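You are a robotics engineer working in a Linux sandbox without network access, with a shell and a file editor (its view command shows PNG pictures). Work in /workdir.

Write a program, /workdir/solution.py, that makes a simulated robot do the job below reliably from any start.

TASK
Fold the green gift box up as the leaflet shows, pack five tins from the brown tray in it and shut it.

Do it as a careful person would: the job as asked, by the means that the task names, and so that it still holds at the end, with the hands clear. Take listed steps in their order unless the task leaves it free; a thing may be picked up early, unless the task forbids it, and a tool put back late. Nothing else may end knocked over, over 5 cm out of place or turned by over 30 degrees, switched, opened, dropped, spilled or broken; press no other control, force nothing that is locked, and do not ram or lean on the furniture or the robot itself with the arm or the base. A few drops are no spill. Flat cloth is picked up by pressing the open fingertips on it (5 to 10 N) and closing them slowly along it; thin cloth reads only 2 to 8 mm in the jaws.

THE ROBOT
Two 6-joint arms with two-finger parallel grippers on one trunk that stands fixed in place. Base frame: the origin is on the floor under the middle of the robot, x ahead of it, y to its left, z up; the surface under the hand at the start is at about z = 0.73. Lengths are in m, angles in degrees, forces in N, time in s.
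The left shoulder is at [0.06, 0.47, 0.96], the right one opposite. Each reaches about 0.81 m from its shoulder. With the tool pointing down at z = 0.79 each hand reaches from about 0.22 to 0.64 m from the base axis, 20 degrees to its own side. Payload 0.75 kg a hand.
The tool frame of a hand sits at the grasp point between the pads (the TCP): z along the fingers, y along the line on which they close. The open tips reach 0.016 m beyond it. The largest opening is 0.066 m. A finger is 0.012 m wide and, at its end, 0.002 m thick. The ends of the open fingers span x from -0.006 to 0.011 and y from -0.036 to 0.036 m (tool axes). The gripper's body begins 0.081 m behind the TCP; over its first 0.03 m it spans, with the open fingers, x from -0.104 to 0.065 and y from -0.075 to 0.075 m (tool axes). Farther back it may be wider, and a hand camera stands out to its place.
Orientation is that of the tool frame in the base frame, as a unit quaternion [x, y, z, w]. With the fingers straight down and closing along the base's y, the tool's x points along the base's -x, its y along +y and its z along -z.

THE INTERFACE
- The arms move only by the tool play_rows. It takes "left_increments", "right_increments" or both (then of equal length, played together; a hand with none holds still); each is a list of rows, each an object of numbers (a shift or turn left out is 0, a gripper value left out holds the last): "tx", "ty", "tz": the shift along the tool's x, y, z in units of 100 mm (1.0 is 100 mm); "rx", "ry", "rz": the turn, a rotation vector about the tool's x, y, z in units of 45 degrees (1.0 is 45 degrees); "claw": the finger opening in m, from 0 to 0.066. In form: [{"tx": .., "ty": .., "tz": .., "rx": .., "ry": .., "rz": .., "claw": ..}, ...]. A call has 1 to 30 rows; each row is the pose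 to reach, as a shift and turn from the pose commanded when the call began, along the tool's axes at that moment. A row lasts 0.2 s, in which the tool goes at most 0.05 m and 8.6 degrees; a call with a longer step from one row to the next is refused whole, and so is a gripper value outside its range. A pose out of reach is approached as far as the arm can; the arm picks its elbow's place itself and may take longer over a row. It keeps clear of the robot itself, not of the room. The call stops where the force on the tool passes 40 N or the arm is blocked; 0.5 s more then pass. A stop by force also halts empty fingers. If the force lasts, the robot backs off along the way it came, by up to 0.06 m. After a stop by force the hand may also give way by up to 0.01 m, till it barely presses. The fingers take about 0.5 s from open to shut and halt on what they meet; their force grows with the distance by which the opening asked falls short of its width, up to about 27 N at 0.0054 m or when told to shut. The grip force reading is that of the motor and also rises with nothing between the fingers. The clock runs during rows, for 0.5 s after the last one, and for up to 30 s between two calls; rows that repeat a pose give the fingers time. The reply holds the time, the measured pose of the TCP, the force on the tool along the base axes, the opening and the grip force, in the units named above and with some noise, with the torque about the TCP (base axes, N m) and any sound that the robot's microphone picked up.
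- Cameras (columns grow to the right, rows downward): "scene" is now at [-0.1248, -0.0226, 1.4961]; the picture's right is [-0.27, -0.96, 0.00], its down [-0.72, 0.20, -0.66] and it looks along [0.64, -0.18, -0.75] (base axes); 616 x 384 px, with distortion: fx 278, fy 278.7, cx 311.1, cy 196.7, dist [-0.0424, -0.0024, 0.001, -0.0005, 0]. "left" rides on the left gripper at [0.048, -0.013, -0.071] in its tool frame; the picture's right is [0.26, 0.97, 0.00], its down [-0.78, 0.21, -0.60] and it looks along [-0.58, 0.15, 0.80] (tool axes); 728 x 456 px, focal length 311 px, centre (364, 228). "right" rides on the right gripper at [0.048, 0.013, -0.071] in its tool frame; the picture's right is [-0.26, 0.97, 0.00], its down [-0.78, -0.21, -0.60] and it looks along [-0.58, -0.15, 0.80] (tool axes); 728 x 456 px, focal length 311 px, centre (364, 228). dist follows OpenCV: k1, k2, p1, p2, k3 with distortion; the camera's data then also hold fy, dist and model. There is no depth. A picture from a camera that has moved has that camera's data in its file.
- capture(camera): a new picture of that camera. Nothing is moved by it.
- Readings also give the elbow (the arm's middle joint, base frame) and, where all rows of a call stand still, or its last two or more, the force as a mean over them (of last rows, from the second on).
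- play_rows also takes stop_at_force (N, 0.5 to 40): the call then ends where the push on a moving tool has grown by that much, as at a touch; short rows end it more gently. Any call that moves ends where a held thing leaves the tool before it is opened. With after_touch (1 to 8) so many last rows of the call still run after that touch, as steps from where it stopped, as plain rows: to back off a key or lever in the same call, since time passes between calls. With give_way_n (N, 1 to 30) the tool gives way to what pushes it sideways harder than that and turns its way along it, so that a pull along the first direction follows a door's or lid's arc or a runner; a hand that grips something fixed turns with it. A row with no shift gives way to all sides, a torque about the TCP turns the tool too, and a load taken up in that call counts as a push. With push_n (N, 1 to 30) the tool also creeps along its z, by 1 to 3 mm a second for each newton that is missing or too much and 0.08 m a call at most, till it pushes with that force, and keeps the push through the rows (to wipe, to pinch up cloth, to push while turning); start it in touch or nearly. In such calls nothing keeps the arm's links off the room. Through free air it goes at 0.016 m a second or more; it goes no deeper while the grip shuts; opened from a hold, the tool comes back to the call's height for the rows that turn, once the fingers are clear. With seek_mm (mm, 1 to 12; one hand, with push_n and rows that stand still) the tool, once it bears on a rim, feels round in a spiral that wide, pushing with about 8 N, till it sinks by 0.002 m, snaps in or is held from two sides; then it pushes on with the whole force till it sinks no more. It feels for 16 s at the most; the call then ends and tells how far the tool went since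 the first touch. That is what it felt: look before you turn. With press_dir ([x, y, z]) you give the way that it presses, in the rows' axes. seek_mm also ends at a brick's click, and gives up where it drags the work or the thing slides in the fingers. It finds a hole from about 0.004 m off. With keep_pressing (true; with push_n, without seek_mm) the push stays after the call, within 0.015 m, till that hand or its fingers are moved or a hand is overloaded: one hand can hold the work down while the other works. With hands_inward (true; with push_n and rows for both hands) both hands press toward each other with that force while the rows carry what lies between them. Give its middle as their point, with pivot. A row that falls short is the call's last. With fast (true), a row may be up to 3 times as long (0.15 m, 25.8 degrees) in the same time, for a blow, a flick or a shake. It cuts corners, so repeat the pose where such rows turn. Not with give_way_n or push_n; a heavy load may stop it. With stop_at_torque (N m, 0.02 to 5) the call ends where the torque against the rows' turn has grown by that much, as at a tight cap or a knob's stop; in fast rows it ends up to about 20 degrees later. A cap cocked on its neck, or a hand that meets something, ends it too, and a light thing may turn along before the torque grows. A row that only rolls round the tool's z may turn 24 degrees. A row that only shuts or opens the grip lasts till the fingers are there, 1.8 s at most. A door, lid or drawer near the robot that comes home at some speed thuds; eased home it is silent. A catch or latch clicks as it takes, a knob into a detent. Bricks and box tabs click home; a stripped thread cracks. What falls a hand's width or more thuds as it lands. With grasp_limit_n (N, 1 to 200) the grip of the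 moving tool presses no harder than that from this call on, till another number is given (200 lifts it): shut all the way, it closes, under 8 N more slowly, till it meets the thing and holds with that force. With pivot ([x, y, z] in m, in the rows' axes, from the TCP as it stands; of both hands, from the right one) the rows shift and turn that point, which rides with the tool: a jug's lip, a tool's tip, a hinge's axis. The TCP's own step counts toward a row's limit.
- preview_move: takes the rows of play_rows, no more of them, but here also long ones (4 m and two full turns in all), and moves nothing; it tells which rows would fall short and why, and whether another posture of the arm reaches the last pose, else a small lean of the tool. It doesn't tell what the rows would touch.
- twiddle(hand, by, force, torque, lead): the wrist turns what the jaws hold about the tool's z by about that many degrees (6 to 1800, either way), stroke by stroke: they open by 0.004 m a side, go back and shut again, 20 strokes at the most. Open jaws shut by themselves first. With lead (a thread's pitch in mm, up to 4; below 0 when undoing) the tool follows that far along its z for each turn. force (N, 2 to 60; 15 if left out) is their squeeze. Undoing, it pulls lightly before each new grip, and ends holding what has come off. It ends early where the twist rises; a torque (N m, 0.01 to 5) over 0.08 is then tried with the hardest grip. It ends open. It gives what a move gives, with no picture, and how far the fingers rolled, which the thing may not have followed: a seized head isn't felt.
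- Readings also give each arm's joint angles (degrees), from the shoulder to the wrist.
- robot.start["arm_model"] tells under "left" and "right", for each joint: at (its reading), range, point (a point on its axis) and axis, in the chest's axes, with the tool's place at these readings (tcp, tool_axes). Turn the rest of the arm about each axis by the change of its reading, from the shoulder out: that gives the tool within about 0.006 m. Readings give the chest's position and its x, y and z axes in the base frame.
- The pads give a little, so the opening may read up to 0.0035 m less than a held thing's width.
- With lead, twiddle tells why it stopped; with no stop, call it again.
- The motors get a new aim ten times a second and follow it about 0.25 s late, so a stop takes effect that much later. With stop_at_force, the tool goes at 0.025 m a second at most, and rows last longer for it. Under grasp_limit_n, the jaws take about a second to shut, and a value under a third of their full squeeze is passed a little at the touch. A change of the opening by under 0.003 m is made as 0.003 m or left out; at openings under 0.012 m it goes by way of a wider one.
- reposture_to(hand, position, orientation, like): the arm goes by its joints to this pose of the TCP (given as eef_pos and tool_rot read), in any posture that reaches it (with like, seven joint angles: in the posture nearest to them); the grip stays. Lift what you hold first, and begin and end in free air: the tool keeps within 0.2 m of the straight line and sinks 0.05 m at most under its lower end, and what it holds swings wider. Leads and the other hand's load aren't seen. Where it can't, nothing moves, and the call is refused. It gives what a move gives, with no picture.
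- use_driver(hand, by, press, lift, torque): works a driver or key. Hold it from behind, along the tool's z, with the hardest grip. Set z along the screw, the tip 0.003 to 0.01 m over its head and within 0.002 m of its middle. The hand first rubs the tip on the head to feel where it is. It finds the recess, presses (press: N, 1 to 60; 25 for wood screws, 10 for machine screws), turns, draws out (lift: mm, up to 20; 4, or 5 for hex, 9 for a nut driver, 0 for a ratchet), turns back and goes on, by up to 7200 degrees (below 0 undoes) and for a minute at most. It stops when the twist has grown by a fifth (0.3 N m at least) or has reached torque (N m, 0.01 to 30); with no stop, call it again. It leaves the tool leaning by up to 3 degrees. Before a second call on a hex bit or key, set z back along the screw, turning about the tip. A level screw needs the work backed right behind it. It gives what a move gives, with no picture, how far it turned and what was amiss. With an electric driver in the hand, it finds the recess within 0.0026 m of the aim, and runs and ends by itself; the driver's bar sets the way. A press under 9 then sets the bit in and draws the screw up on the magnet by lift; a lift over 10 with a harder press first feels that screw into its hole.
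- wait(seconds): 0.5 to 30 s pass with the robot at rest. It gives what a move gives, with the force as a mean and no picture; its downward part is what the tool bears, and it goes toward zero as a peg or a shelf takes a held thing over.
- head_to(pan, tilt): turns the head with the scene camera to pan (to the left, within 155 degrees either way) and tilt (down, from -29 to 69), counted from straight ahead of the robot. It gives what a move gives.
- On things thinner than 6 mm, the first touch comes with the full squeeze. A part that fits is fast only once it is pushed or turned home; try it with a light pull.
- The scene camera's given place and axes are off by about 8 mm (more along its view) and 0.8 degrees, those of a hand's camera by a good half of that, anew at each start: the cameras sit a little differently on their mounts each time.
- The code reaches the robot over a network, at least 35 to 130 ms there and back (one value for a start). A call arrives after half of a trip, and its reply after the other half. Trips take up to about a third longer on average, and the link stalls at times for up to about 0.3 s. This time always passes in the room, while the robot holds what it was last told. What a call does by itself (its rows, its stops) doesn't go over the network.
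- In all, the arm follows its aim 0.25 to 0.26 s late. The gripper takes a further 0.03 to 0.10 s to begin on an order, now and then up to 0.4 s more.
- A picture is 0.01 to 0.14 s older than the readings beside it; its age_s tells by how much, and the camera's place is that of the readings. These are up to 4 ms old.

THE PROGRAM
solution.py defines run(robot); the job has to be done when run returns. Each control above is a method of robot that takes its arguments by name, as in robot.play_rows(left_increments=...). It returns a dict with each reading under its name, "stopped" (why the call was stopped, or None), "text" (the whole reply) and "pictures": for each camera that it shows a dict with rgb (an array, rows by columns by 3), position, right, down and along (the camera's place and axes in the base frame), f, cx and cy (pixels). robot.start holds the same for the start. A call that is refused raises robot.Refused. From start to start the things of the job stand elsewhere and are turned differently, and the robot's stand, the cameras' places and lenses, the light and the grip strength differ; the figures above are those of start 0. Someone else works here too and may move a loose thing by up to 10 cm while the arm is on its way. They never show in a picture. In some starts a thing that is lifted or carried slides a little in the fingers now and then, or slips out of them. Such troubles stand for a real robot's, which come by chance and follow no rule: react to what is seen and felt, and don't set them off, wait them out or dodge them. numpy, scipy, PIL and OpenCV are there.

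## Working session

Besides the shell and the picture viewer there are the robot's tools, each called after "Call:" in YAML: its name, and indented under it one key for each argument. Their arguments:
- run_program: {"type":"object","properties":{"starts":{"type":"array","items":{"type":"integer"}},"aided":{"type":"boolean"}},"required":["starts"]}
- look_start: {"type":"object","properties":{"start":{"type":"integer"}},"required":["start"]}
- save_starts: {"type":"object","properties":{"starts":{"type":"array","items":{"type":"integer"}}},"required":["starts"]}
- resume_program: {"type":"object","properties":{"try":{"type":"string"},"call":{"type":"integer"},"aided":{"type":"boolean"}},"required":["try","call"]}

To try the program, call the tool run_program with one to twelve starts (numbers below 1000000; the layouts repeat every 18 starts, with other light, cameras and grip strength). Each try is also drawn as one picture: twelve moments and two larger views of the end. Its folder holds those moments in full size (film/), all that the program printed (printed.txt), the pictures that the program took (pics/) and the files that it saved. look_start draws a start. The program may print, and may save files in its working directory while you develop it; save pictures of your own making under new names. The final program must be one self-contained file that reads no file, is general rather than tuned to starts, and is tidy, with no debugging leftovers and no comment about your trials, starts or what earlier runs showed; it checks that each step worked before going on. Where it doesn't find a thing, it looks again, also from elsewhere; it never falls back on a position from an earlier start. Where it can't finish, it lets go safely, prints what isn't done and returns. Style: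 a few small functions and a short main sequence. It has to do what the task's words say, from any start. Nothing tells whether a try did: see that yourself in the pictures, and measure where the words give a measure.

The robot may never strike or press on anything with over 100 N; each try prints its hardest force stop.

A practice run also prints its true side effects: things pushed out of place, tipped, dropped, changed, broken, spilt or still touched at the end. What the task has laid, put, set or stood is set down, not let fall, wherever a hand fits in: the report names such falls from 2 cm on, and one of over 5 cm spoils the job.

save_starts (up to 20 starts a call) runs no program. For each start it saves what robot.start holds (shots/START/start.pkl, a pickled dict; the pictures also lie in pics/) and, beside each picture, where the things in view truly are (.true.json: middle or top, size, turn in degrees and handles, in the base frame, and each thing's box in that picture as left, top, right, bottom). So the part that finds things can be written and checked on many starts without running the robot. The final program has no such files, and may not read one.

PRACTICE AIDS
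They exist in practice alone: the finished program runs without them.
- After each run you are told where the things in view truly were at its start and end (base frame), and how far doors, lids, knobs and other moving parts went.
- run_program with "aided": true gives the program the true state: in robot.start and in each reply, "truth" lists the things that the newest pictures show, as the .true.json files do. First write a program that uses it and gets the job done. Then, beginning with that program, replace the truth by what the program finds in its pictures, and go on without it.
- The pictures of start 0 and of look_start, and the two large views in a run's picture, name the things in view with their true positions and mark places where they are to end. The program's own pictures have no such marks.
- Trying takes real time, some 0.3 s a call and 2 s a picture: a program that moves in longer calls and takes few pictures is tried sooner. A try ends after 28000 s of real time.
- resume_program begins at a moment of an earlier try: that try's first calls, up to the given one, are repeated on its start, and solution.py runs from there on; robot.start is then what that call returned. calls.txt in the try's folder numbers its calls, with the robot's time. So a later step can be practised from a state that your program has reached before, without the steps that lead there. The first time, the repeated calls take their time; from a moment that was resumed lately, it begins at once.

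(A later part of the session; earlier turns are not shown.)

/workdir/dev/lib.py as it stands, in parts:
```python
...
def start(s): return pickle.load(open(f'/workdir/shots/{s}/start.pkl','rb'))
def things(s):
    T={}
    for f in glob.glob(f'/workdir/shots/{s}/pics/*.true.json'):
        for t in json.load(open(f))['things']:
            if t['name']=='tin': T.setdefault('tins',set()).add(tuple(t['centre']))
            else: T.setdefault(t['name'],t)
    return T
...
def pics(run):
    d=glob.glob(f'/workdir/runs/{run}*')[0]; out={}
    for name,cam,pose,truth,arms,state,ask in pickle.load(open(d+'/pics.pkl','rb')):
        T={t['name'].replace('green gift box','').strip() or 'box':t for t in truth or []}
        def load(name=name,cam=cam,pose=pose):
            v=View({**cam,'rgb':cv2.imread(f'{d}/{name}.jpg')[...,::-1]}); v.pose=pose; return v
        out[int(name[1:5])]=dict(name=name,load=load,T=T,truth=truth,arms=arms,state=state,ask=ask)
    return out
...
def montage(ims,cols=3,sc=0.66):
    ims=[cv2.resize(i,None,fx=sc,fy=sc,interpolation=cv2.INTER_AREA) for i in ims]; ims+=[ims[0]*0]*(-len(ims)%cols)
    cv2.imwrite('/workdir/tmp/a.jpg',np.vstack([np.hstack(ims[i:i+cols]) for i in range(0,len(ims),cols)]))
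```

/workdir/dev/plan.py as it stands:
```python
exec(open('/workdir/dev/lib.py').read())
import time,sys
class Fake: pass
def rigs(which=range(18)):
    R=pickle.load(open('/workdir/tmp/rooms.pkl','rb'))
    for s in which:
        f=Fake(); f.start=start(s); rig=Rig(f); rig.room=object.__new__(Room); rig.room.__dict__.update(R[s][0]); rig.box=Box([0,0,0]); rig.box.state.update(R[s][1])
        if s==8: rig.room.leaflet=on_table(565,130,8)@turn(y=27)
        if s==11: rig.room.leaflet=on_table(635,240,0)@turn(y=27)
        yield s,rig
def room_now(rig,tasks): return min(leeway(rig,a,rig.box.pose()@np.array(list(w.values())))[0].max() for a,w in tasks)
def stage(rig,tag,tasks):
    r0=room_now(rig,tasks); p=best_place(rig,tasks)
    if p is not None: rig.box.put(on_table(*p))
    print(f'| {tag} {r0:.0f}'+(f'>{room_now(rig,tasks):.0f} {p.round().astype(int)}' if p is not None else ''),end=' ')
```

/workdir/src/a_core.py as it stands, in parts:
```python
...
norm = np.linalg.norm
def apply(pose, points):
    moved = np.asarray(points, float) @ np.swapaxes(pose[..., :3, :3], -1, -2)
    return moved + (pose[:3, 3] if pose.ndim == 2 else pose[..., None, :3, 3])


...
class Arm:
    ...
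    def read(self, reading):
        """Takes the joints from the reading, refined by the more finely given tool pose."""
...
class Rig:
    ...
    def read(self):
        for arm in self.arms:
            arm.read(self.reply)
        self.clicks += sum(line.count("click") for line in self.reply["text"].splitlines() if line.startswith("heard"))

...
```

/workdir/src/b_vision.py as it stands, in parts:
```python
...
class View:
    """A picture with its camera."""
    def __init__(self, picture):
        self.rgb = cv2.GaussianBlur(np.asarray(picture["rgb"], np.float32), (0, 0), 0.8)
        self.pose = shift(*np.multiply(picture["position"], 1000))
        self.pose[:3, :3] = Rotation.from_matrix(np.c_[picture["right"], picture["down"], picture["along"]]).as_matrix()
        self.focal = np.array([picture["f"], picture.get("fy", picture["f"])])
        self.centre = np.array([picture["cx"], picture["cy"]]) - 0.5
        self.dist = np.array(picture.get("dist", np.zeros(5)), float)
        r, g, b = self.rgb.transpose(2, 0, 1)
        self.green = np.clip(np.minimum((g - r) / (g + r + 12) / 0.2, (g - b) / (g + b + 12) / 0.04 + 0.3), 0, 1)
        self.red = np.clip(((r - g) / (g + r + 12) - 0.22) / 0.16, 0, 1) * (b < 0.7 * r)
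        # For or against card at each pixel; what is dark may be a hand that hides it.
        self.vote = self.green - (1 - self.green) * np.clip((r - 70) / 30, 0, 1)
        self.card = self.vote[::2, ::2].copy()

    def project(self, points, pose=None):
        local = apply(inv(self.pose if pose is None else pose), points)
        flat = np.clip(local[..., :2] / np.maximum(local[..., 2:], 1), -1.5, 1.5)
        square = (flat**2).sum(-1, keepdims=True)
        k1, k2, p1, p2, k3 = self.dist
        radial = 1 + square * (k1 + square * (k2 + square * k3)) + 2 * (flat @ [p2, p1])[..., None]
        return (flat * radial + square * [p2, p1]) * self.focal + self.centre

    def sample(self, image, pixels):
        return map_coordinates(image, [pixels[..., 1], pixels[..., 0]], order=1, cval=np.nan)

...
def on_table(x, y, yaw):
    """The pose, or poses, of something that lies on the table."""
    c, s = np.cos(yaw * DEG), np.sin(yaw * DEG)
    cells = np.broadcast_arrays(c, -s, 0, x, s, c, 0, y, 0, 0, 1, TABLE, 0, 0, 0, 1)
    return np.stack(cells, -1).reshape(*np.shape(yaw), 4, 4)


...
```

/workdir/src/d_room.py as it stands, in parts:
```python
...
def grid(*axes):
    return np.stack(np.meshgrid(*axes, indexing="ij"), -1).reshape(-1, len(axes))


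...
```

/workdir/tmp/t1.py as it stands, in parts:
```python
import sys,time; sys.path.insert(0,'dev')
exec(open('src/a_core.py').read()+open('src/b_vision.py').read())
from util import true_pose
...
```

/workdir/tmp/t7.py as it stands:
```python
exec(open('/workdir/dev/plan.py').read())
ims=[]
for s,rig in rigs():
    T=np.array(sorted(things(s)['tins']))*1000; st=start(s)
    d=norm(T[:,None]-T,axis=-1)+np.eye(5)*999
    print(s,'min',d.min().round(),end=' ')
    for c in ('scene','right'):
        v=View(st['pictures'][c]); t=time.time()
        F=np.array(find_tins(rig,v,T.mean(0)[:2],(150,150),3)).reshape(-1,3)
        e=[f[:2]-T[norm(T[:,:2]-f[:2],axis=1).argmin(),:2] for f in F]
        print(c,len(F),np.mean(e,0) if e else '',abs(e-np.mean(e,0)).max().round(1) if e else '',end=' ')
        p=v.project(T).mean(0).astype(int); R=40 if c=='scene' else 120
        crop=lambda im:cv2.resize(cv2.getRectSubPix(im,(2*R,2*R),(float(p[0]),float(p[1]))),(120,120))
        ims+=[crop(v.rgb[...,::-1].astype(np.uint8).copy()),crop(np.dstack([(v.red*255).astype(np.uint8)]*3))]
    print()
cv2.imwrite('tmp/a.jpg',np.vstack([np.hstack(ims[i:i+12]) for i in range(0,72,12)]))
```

View /workdir/tmp/a.jpg

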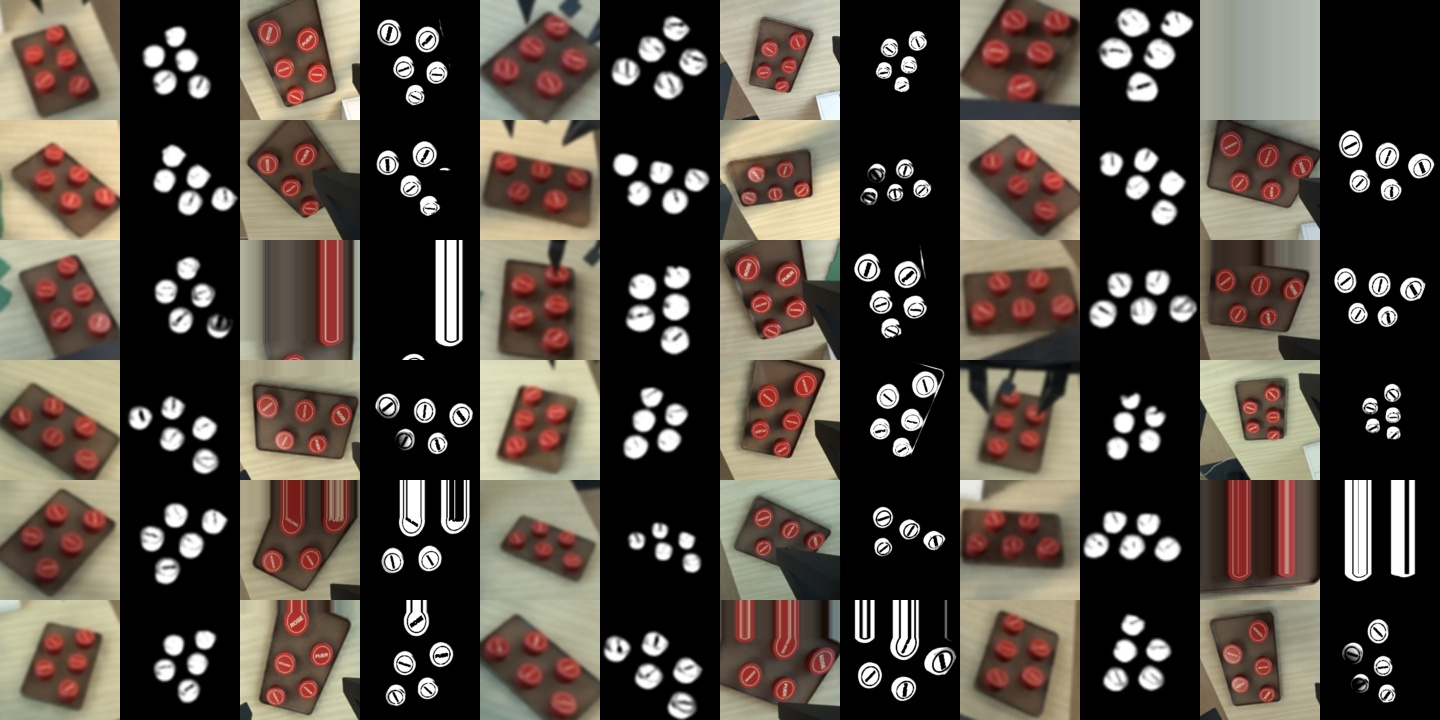

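```bash
cd /workdir && cat > tmp/t8.py <<'E'
exec(open('/workdir/dev/plan.py').read())
for s,rig in rigs():
    T=np.array(sorted(things(s)['tins']))*1000; st=start(s); tr=things(s)['brown tray']
    for c in ('scene','right'):
        v=View(st['pictures'][c])
        col=lambda P:np.stack([v.sample(v.rgb[...,i],v.project(P)) for i in range(3)],-1)
        F=on_table(tr['centre'][0]*1000,tr['centre'][1]*1000,tr['yaw'])
        P=apply(F,grid(np.linspace(-50,50,9),np.linspace(-85,85,13),[6])); P=P[norm(P[:,None,:2]-T[:,:2],axis=-1).min(1)>38]
        tops=[np.nanmedian(col(t+[0,0,12]+10*CIRCLE),0) for t in T]
        tops=[t for t in tops if np.isfinite(t).all()]
        if not tops: continue
        wood=np.nanmedian(col(apply(F,grid([-95,95],np.linspace(-85,85,5),[0]))),0)
        print(s,c[0],'tray',np.nanmedian(col(P),0).round(),'wood',wood.round(),'tin',np.median(tops,0).round(),'pale',max(tops,key=lambda t:t[0]).round())
E
python3 -W ignore tmp/t8.py
```

```text
0 s tray [100.  72.  57.] wood [195. 186. 157.] tin [178.  73.  62.] pale [188.  79.  66.]
0 r tray [94. 78. 64.] wood [159. 147. 119.] tin [193.  73.  66.] pale [202.  73.  66.]
1 s tray [85. 72. 61.] wood [166. 174. 162.] tin [154.  63.  64.] pale [157.  69.  69.]
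1 r tray [101.  80.  68.] wood [196. 192. 173.] tin [176.  80.  74.] pale [186.  84.  78.]
2 s tray [138.  66.  55.] wood [159. 155. 134.] tin [111.  38.  36.] pale [124.  42.  40.]
3 s tray [104.  81.  63.] wood [219. 194. 155.] tin [156.  79.  64.] pale [163.  85.  72.]
3 r tray [69. 54. 41.] wood [167. 162. 133.] tin [148.  57.  51.] pale [151.  61.  51.]
4 s tray [73. 58. 46.] wood [213. 195. 155.] tin [146.  63.  54.] pale [172.  70.  58.]
4 r tray [110.  86.  64.] wood [220. 203. 163.] tin [97. 52. 43.] pale [178.  54.  46.]
5 s tray [112.  79.  66.] wood [206. 193. 164.] tin [159.  65.  60.] pale [186.  77.  69.]
5 r tray [96. 80. 66.] wood [175. 170. 146.] tin [91. 69. 59.] pale [150.  89.  77.]
6 s tray [101.  87.  74.] wood [155. 151. 132.] tin [116.  68.  61.] pale [128.  72.  63.]
6 r tray [102.  94.  84.] wood [185. 188. 164.] tin [165.  47.  44.] pale [165.  47.  44.]
7 s tray [81. 63. 49.] wood [157. 154. 130.] tin [158.  62.  54.] pale [160.  66.  58.]
7 r tray [62. 49. 40.] wood [133. 123. 100.] tin [152.  56.  50.] pale [175. 124. 110.]
8 s tray [86. 65. 49.] wood [167. 156. 125.] tin [157.  60.  51.] pale [160.  72.  66.]
8 r tray [56. 45. 36.] wood [146. 139. 114.] tin [124.  45.  40.] pale [131.  57.  54.]
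9 s tray [102.  84.  65.] wood [173. 170. 138.] tin [109.  74.  59.] pale [170. 139. 109.]
9 r tray [97. 81. 64.] wood [197. 185. 150.] tin [167.  82.  69.] pale [203. 127. 112.]
10 s tray [105.  85.  65.] wood [206. 205. 172.] tin [173.  73.  60.] pale [190.  95.  80.]
10 r tray [102.  81.  62.] wood [181. 171. 141.] tin [169.  64.  52.] pale [174.  49.  43.]
11 s tray [76. 63. 49.] wood [180. 175. 145.] tin [105.  63.  51.] pale [151. 101.  83.]
11 r tray [87. 77. 63.] wood [190. 192. 160.] tin [120.  83.  67.] pale [187. 187. 155.]
12 s tray [84. 68. 55.] wood [173. 170. 141.] tin [148.  57.  50.] pale [172.  63.  54.]
12 r tray [113. 103.  81.] wood [167. 161. 131.] tin [88. 68. 54.] pale [151. 113.  93.]
13 s tray [97. 70. 58.] wood [168. 171. 149.] tin [99. 64. 55.] pale [123.  68.  61.]
13 r tray [69. 65. 57.] wood [159. 170. 150.] tin [146.  61.  56.] pale [151.  84.  75.]
14 s tray [84. 61. 51.] wood [171. 164. 140.] tin [89. 39. 34.] pale [96. 49. 43.]
14 r tray [66. 53. 50.] wood [203. 190. 160.] tin [74. 52. 48.] pale [83. 60. 56.]
15 s tray [91. 73. 55.] wood [182. 178. 146.] tin [167.  71.  59.] pale [182.  80.  68.]
15 r tray [90. 74. 60.] wood [198. 194. 161.] tin [181.  73.  72.] pale [185.  83.  72.]
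16 s tray [92. 81. 67.] wood [162. 167. 145.] tin [114.  74.  63.] pale [162. 103.  89.]
16 r tray [86. 75. 65.] wood [168. 165. 142.] tin [153.  73.  69.] pale [159.  76.  66.]
17 s tray [87. 69. 55.] wood [167. 160. 129.] tin [152.  64.  55.] pale [156.  70.  60.]
17 r tray [86. 66. 55.] wood [153. 147. 122.] tin [69. 46. 37.] pale [94. 49. 43.]
```

```bash
cd /workdir && grep -h " see " runs/04[5-9]*/printed.txt runs/05*/printed.txt | cut -c1-150 | awk '{print}' | tail -40
```

```text
 442 see [333.4  83.6  31. ] err [-3.6 -2.4  0. ] mis [3.4 0.1] far wing=8/8
 456 see [328.2  76.7  33.8] err [-2.8 -2.3  0.8] mis [1.8 0.2] far wing=11/16
 461 see [327.7  76.1  33.7] err [-3.3 -2.9  0.7] mis [0.1 0.1] 
 468 see [334.2  74.1  32.1] err [-1.8 -1.9  0.1] mis [0.1 0.1] 
 471 see [333.3  74.1  32.1] err [-2.7 -1.9  0.1] mis [2.  0.1] 
 483 see [329.3  67.3  33.8] err [-3.7 -1.7  0.8] mis [1.1 0.1] far wing=27/28
 486 see [329.6  67.1  33.9] err [-3.4 -1.9  0.9] mis [0.1 0.1] 
 428 see [336.8  86.6  30. ] err [-3.2 -2.4  1. ] mis [0.2 0.1] 
 438 see [374.3  86.2  22.4] err [-2.7 -1.8  0.4] mis [0.4 0.1] 
 441 see [373.8  86.5  22.5] err [-3.2 -1.5  0.5] mis [0.1 0.1] 
 456 see [370.6  80.7  25.3] err [-3.4 -1.3  0.3] mis [2.2 0.1] far wing=19/25
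 461 see [370.3  80.4  25.3] err [-3.7 -1.6  0.3] mis [2.3 0.1] 
 474 see [362.3  72.8  29.8] err [-3.7 -1.2  0.8] mis [9.  0.1] far wing=77/76
 477 see [362.3  72.4  29.8] err [-3.7 -1.6  0.8] mis [5.7 0.1] 
 488 see [355.4  67.5  32.9] err [-3.6 -2.5  0.9] mis [7.  0.1] far wing=90/90
 491 see [355.7  68.1  33. ] err [-3.3 -1.9  1. ] mis [0.1 0.2] 
 498 see [391.3  86.7   0.5] err [-3.7 -2.3  0.5] mis [0.1 0.1] 
 501 see [392.1  87.6   0.7] err [-2.9 -1.4  0.7] mis [0.5 0.1] 
 514 see [405.3  81.7  -2.4] err [-3.7 -1.3  0.6] mis [0.  0.1] near wing=25/24
 517 see [405.9  81.9  -2.3] err [-3.1 -1.1  0.7] mis [0.1 0.1] 
 532 see [417.9  79.9  -3.4] err [-3.1 -1.1  0.6] mis [0.7 0.3] near wing=92/98
 537 see [418.2  80.   -3.4] err [-2.8 -1.   0.6] mis [0.7 0.2] near wing=92/98
 555 see [418.1  63.4  -3.4] err [-2.9 -0.6  0.6] mis [0.4 0.3] flap=26/24
 558 see [417.3  63.1  -3.4] err [-3.7 -0.9  0.6] mis [0.2 0.3] 
 572 see [419.9  46.3  -2.3] err [-3.1 -0.7  0.7] mis [0.2 0.3] flap=92/98
 577 see [419.5  46.8  -2.4] err [-3.5 -0.2  0.6] mis [0.1 0.2] 
 583 see [419.7  46.9  -2.7] err [-3.3 -0.1  0.3] mis [0.1 0.4] 
 604 see [419.9  44.5  -2.9] err [-3.1 -0.5  0.1] mis [0.1 0.4] back=26/nan lid=2/-1 near wing=100/90
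 612 see [419.9  45.   -2.9] err [-3.1  0.   0.1] mis [0.1 0.7] 
 633 see [419.6  43.3  -3.1] err [-3.4 -0.7  0.9] mis [0.1 0.4] back=28/nan lid=0/-1
 636 see [419.6  43.6  -3.1] err [-3.4 -0.4  0.9] mis [0.1 0.5] 
 537 see [419.3  79.6  -3.5] err [-1.7 -1.4  0.5] mis [0.3 0.3] near wing=98/98 far wing=93/89
 540 see [418.5  80.1  -3.4] err [-2.5 -0.9  0.6] mis [0.3 0.2] 
 556 see [417.6  62.9  -3.6] err [-3.4 -1.1  0.4] mis [0.2 0.3] flap=26/24
 559 see [417.2  62.8  -3.6] err [-3.8 -1.2  0.4] mis [0.1 0.3] 
 571 see [420.6  62.4  -3. ] err [-3.4 -0.6  1. ] mis [0.1 0.4] flap=82/81
 574 see [420.9  62.5  -3.1] err [-3.1 -0.5  0.9] mis [0.1 0.4] 
 580 see [421.2  63.4  -3.3] err [-3.8 -0.6  0.7] mis [0.1 0.5] 
 595 see [421.4  60.   -3.4] err [-2.6 -1.   0.6] mis [0.1 0.4] back=24/nan lid=3/-1 near wing=100/90
 600 see [420.9  60.   -3.4] err [-3.1 -1.   0.6] mis [0.1 0.5] lid=2/-1
```

```bash
cd /workdir && cat > tmp/t9.py <<'E'
exec(open('/workdir/dev/lib.py').read())
P=pics('050'); ims=[]
for n in (473,476,487):
    p=P[n]; v=p['load']()
    ims+=[v.rgb[...,::-1].astype(np.uint8),np.dstack([((v.vote+1)*127).astype(np.uint8)]*3)]
    m=(v.green>0.3)&(v.rgb[...,0]>100)
    print(p['name'],m.sum(),np.median(v.rgb[m],0),'card',np.percentile(v.rgb[v.green>0.9],[5,50,95],axis=0).round().tolist(),'wood',np.median(v.rgb[(v.green<0.1)&(v.rgb[...,0]>120)],0))
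montage(ims,2,0.7)
E
python3 -W ignore tmp/t9.py
```

```text
v0473_left_s 608 [116.9 134.8 121.1] card [[13.0, 23.0, 19.0], [58.0, 102.0, 81.0], [69.0, 121.0, 97.0]] wood [178.8 182.6 158.2]
v0476_left_s 406 [118.8 140.6 124.7] card [[19.0, 35.0, 25.0], [58.0, 104.0, 82.0], [69.0, 121.0, 97.0]] wood [180.7 185.1 160.1]
v0487_left_s 1738 [118.9 136.4 123.9] card [[15.0, 31.0, 23.0], [57.0, 101.0, 80.0], [70.0, 123.0, 98.0]] wood [184.3 188.7 163.1]
```

View /workdir/tmp/a.jpg

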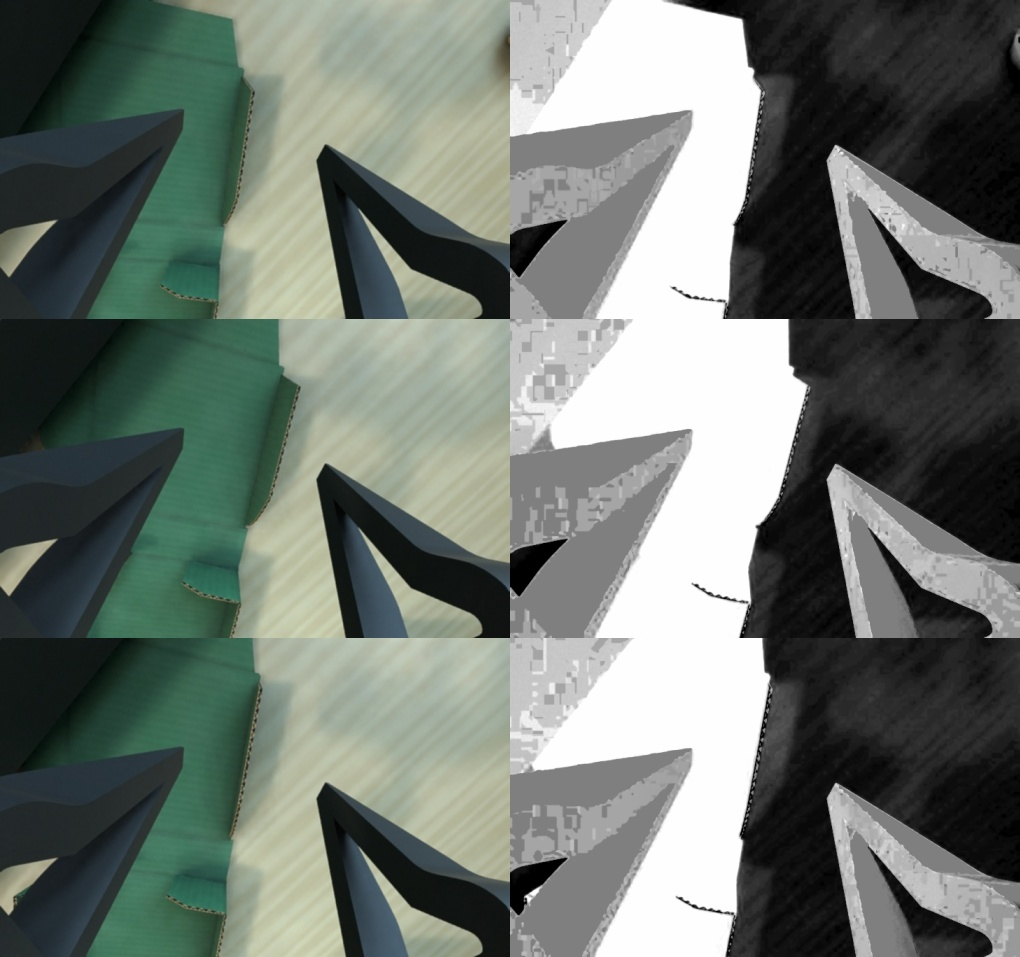

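```bash
cd /workdir && python3 - <<'E'
s=open('src/b_vision.py').read()
a=s.index("        self.green = np.clip(np.minimum((g - r)"); b=s.index("        # For or against card")
s=s[:a]+'''        self.green = np.min([(g - r) / (g + r + 12) / 0.13 - 0.3, (g - b) / (g + b + 12) / 0.04 + 0.3, g / 20 - 1], 0).clip(0, 1)
        self.red = np.clip((r - 1.5 * g + 0.5 * b - 22) / 16, 0, 1)
'''+s[b:]
open('src/b_vision.py','w').write(s)
E
python3 -W ignore tmp/t7.py
```

```text
0 min 72.0 scene 5 [-3.4 11.2] 1.2 right 5 [ -0.6 -12.8] 2.7 
1 min 71.0 scene 5 [ 3.4 -2.3] 1.5 right 5 [ 5.8 -0.4] 2.7 
2 min 71.0 scene 5 [25.2 -7. ] 1.4 right 0   
3 min 71.0 scene 5 [ -3.7 -17.7] 2.0 right 4 [-7.9 -1. ] 11.0 
4 min 72.0 scene 5 [-4.5  2.9] 1.2 right 5 [  6.9 -21. ] 8.3 
5 min 72.0 scene 5 [  2.8 -11.9] 1.0 right 5 [-23.8   6.7] 2.3 
6 min 71.0 scene 5 [ -5.2 -19. ] 1.2 right 1 [-0.8 -0.2] 0.0 
7 min 71.0 scene 5 [-7.8 -3.8] 2.5 right 5 [-13.2 -12.9] 4.6 
8 min 71.0 scene 5 [ 3.7 -1.1] 0.9 right 5 [-8.8 -7.8] 6.0 
9 min 72.0 scene 5 [-22.2   0.1] 1.2 right 5 [6.4 3.8] 2.1 
10 min 71.0 scene 5 [-4.4 13.2] 1.9 right 5 [-9.1  3.9] 3.3 
11 min 72.0 scene 5 [-14.2  13. ] 5.7 right 5 [-16.3  15.4] 6.2 
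12 min 71.0 scene 5 [5.1 1.1] 1.5 right 4 [-20.7  11.2] 3.2 
13 min 71.0 scene 5 [-13.6 -15.4] 1.1 right 4 [-3.8  5.6] 4.0 
14 min 72.0 scene 5 [10.8 17.2] 1.4 right 0   
15 min 71.0 scene 5 [-6.  -9.3] 1.8 right 5 [ 5.3 -7.6] 2.3 
16 min 71.0 scene 5 [-18.5   5.6] 2.0 right 4 [-3.3 -7.7] 2.5 
17 min 71.0 scene 5 [5.5 9.7] 1.2 right 5 [  7.1 -21.3] 3.7 
```

View /workdir/tmp/a.jpg

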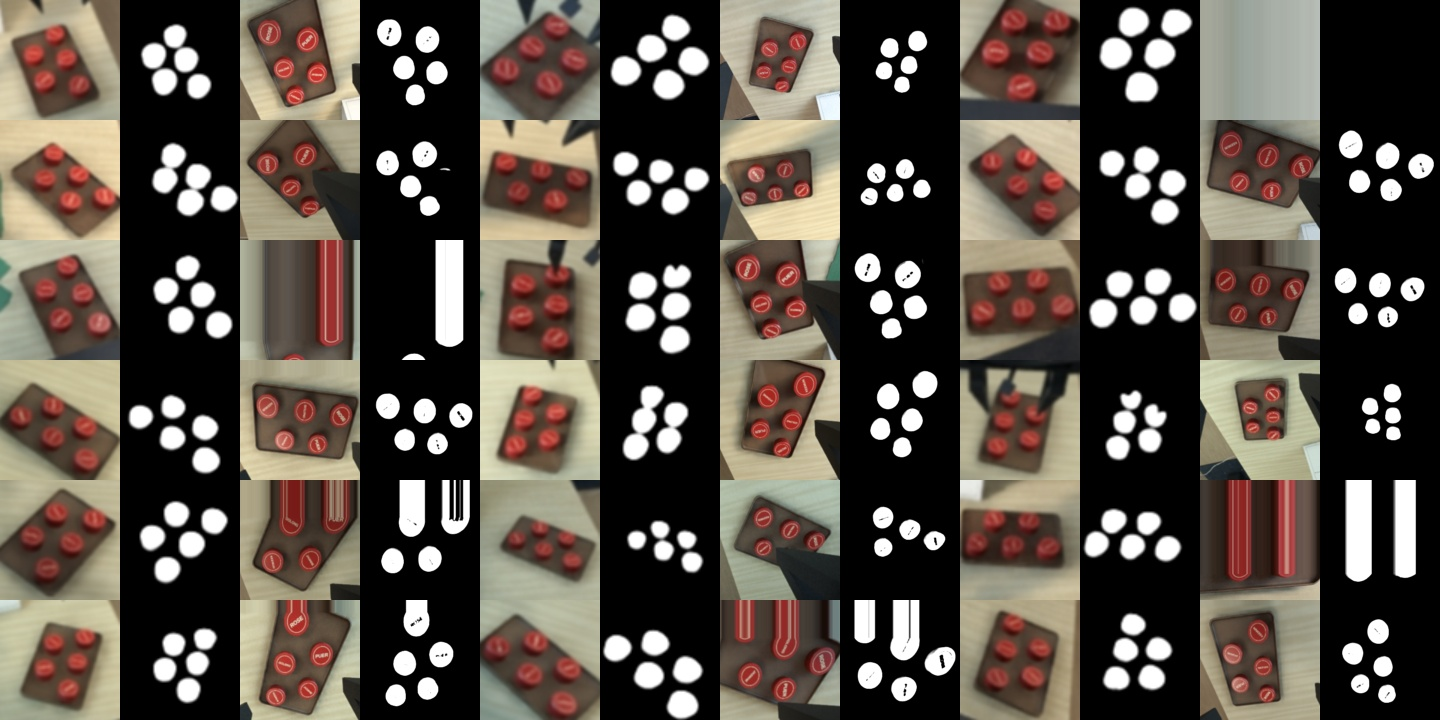

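```bash
cd /workdir && ls dev && grep -l learn_arm dev/*.py && cat $(grep -l learn_arm dev/*.py | tail -1) && cat dev/x10.py && cat tmp/t3.py && cat runs/051*/printed.txt | sed 's/ *$//' | tail -32
```

```text
e1.py
e2.py
e3.py
harness.py
kin.py
lib.py
lib0.py
plan.py
pnp.py
util.py
x1.py
x10.py
x11.py
x12.py
x13.py
x14.py
x2.py
x3.py
x4.py
x5.py
x6.py
x7.py
x8.py
x9.py
dev/x1.py
def experiment(rig):
    for a in rig.arms: park(rig,a)
    rig.robot.head_to(pan=12,tilt=52)
    place=find_blank(rig); print(place)
    for a in rig.arms[::-1]:
        print(learn_arm(rig,a,place),a.errors/ARM_SPREAD); print((a.lag*100).round().tolist())
        if a.side<0: park(rig,a)
    B=on_table(*place); L,R=rig.arms
    rig.swing(R,B@hand(-60,-150,90,90,0,-55)); rig.move(R,B@hand(-80,-130,50,90,0,-60))
    mark('cal',place=place)
    H=B@shift(-86.5,0,0)
    def pinch(a,phi,w,press=6):
        return (H@shift(a,0,3-press)@turn(y=phi)@shift(-w/2)@turn(z=-90)@turn(y=180),w)
    rig.swing(L,pinch(12,-2.2,66,-60)[0]); rig.move(L,pinch(12,-2.2,66,-6)); where(L,H); rig.settle(L,pinch(12,-2.2,66,-6)[0]); where(L,H)
    for p in (0,3,6,9):
        rig.move(L,pinch(12,-2.2,66,p),pace=3,free=False); where(L,H,f'p{p}')
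    snap('down','right','left')
    rig.move(L,pinch(10,-2.2,59,9),pace=3,free=False); where(L,H); snap('sq','right','left')
    for a,phi,w in ((7.5,10,56),(5,22,53),(3,38,50)):
        rig.move(L,pinch(a,phi,w,9)[0],claw=w,pace=8,free=False); where(L,H); snap(f'r{phi}','right')
    rig.move(L,pinch(3,38,62,9),free=False); where(L,H); snap('open','right','left')
    rig.robot.wait(seconds=5); snap('later','right')
def experiment(rig):
    G['snaps']=('rolled','over','top')
    fold_front(rig); mark('front')
    for n in ('far wing','near wing','flap'):
        raise_panel(rig,n,86,160+8*(n=='flap'),25); mark(n.split()[0])
exec(open('/workdir/dev/plan.py').read())
out={}
for s,rig in rigs(map(int,sys.argv[1:])):
    t=time.time(); print(s,end=' '); B=rig.box; L,R=rig.arms
    def panel(n,to): stage(rig,n[0]+n.split()[-1][0],[(L,bend_ways(B,n)),(L,pinch_ways(B,n))]); B.state.update(dict.fromkeys(CREASES.get(n,[n]),to))
    for n in sorted(SIDES,key=lambda n:-room_for(rig,L,bend_ways(B,n))): panel(n,82)
    for n in EARS: stage(rig,'e',[(R,FRONT_HOLDS),(L,ear_ways(B,n))]); B.state[n]=80
    panel('lining',18)
    stage(rig,'curl',[(L,INSIDE_HOLDS),(R,curl_ways(B)),(L,CREST_PRESSES)]); B.state.update(front=90,rim=90,lining=90)
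    for n in ('far wing','near wing','flap'): panel(n,92)
    stage(rig,'back',[(R,BOTTOM_HOLDS),(L,back_ways(B))])
    def both(a,b):
        w,q=choose(rig,R,a); R.q=R.solve(B.pose()@a[w][1],q); r=leeway(rig,L,B.pose()@np.array(list(b.values())),False)[0].max(); R.q=R.solve(parked(R)); print(f'({r:.0f})',end=' ')
    L.q=L.solve(parked(L))
    try: both(BOTTOM_HOLDS,back_ways(B))
    except Exception as e: print(e,end='')
    B.state['back']=40
    stage(rig,'lid',[(R,RIM_HOLDS),(L,lid_ways(B))]); both(RIM_HOLDS,lid_ways(B))
    print(round(time.time()-t))
  550 sq     [[-37.5, 16.5], [21.7, 2.8]] w 60.8 g 13.0 F [-3  9 23]
  551 sq     [[-32.4, 25.8], [21.6, 3.0]] w 58.6 g 11.8 F [-8 12 26]
  552 rolled [[-24.3, 33.9], [21.9, 3.5]] w 55.3 g 8.6 F [-11  13  29]
 556 see [417.6  62.9  -3.6] err [-3.4 -1.1  0.4] mis [0.2 0.3] flap=26/24
 choose left 2  room 12.0 [  0.  51. -17.]
 559 see [417.2  62.8  -3.6] err [-3.8 -1.2  0.4] mis [0.1 0.3]
  562 in     [[-39.2, 1.3], [-1.2, 10.1]] w 39.0 g 0.2 F [4 0 0]
  565 roll   [[17.4, 20.3], [18.7, 19.0]] w 1.9 g 31.1 F [-6  5  7]
 571 see [420.6  62.4  -3. ] err [-3.4 -0.6  1. ] mis [0.1 0.4] flap=82/81
MARK flap call 571 t 1013.6
 choose right 9 (-35, -33, 70, -18) room 5.0 [  4.  55. -13.]
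 574 see [420.9  62.5  -3.1] err [-3.1 -0.5  0.9] mis [0.1 0.4]
 choose left 8  room 17.0 [-55.  54. -58.]
 580 see [421.2  63.4  -3.3] err [-3.8 -0.6  0.7] mis [0.1 0.5]
  581 in     [[-1.2, 29.1], [15.4, 26.3]] w 16.9 g 0.0 F [3 0 3]
 595 see [421.4  60.   -3.4] err [-2.6 -1.   0.6] mis [0.1 0.4] back=24/nan lid=3/-1 near wing=100/90
      CHEAT [420.7  59.9  -3.5]
MARK back call 597 t 1062.4
 choose right 5 (0, -84, 90, -35, 50) room 18.0 [ 36.  43. -67.]
 600 see [420.9  60.   -3.4] err [-3.1 -1.   0.6] mis [0.1 0.5] lid=2/-1
  603 rim    [7, -82, 56, -3, 2, 0] w 19.8 g 0.1 F [ 0  0 11]
 choose left 6 (30, 90, 32) room 8.0 [-36.  65. -66.]
  611 lid    [38, -28, 134, 4, 3, -2] w 9.2 g 0.1 F [-10  10   2] lid=55
  613 lid    [39, -37, 122, 4, 4, -2] w 9.2 g 0.0 F [-9 10  3] lid=61
  615 lid    [40, -42, 112, 5, 6, 0] w 9.4 g 0.2 F [-10  11   2] lid=66 flap=92
  617 lid    [41, -47, 105, 7, 6, 4] w 9.5 g 0.9 F [-11  14   9] lid=69 flap=98
  619 lid    [38, -56, 87, 3, 3, -3] w 9.2 g 0.1 F [-10   9   3] lid=78 flap=103
  621 lid    [38, -58, 73, 3, 3, -3] w 9.2 g 0.2 F [-10  11   3] lid=85 flap=100
  625 lid    [24, -60, 50, -1, 3, -6] w 9.2 g 0.0 F [ 3 -2 19] lid=92 flap=88
  628 lid    [25, -60, 150, 0, -1, 0] w 9.2 g 0.0 F [ 0 -1 -6] lid=94 flap=86
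629 end [0.423, 0.063, 0.732] -4.0 0 FW=90 IW=96 LLW=90 LS=90 L=94 LF=86 RLW=89 RS=90 WT=84
                                                                                                                                                                                                                                                                                                                                                                                                                                                                                                                                                                                                                                                                                                                                                                                                                                                                                                                                                                                                                                                                                                                                                                                                                                                                                                                                                                                                                                                                                                                                                                                                                                                                                                                                                                                                                                                                                                                                                                                                                                                                                                                                                                                                                                                                                                                                                                                                    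                                                                                                                                                                                                .
```

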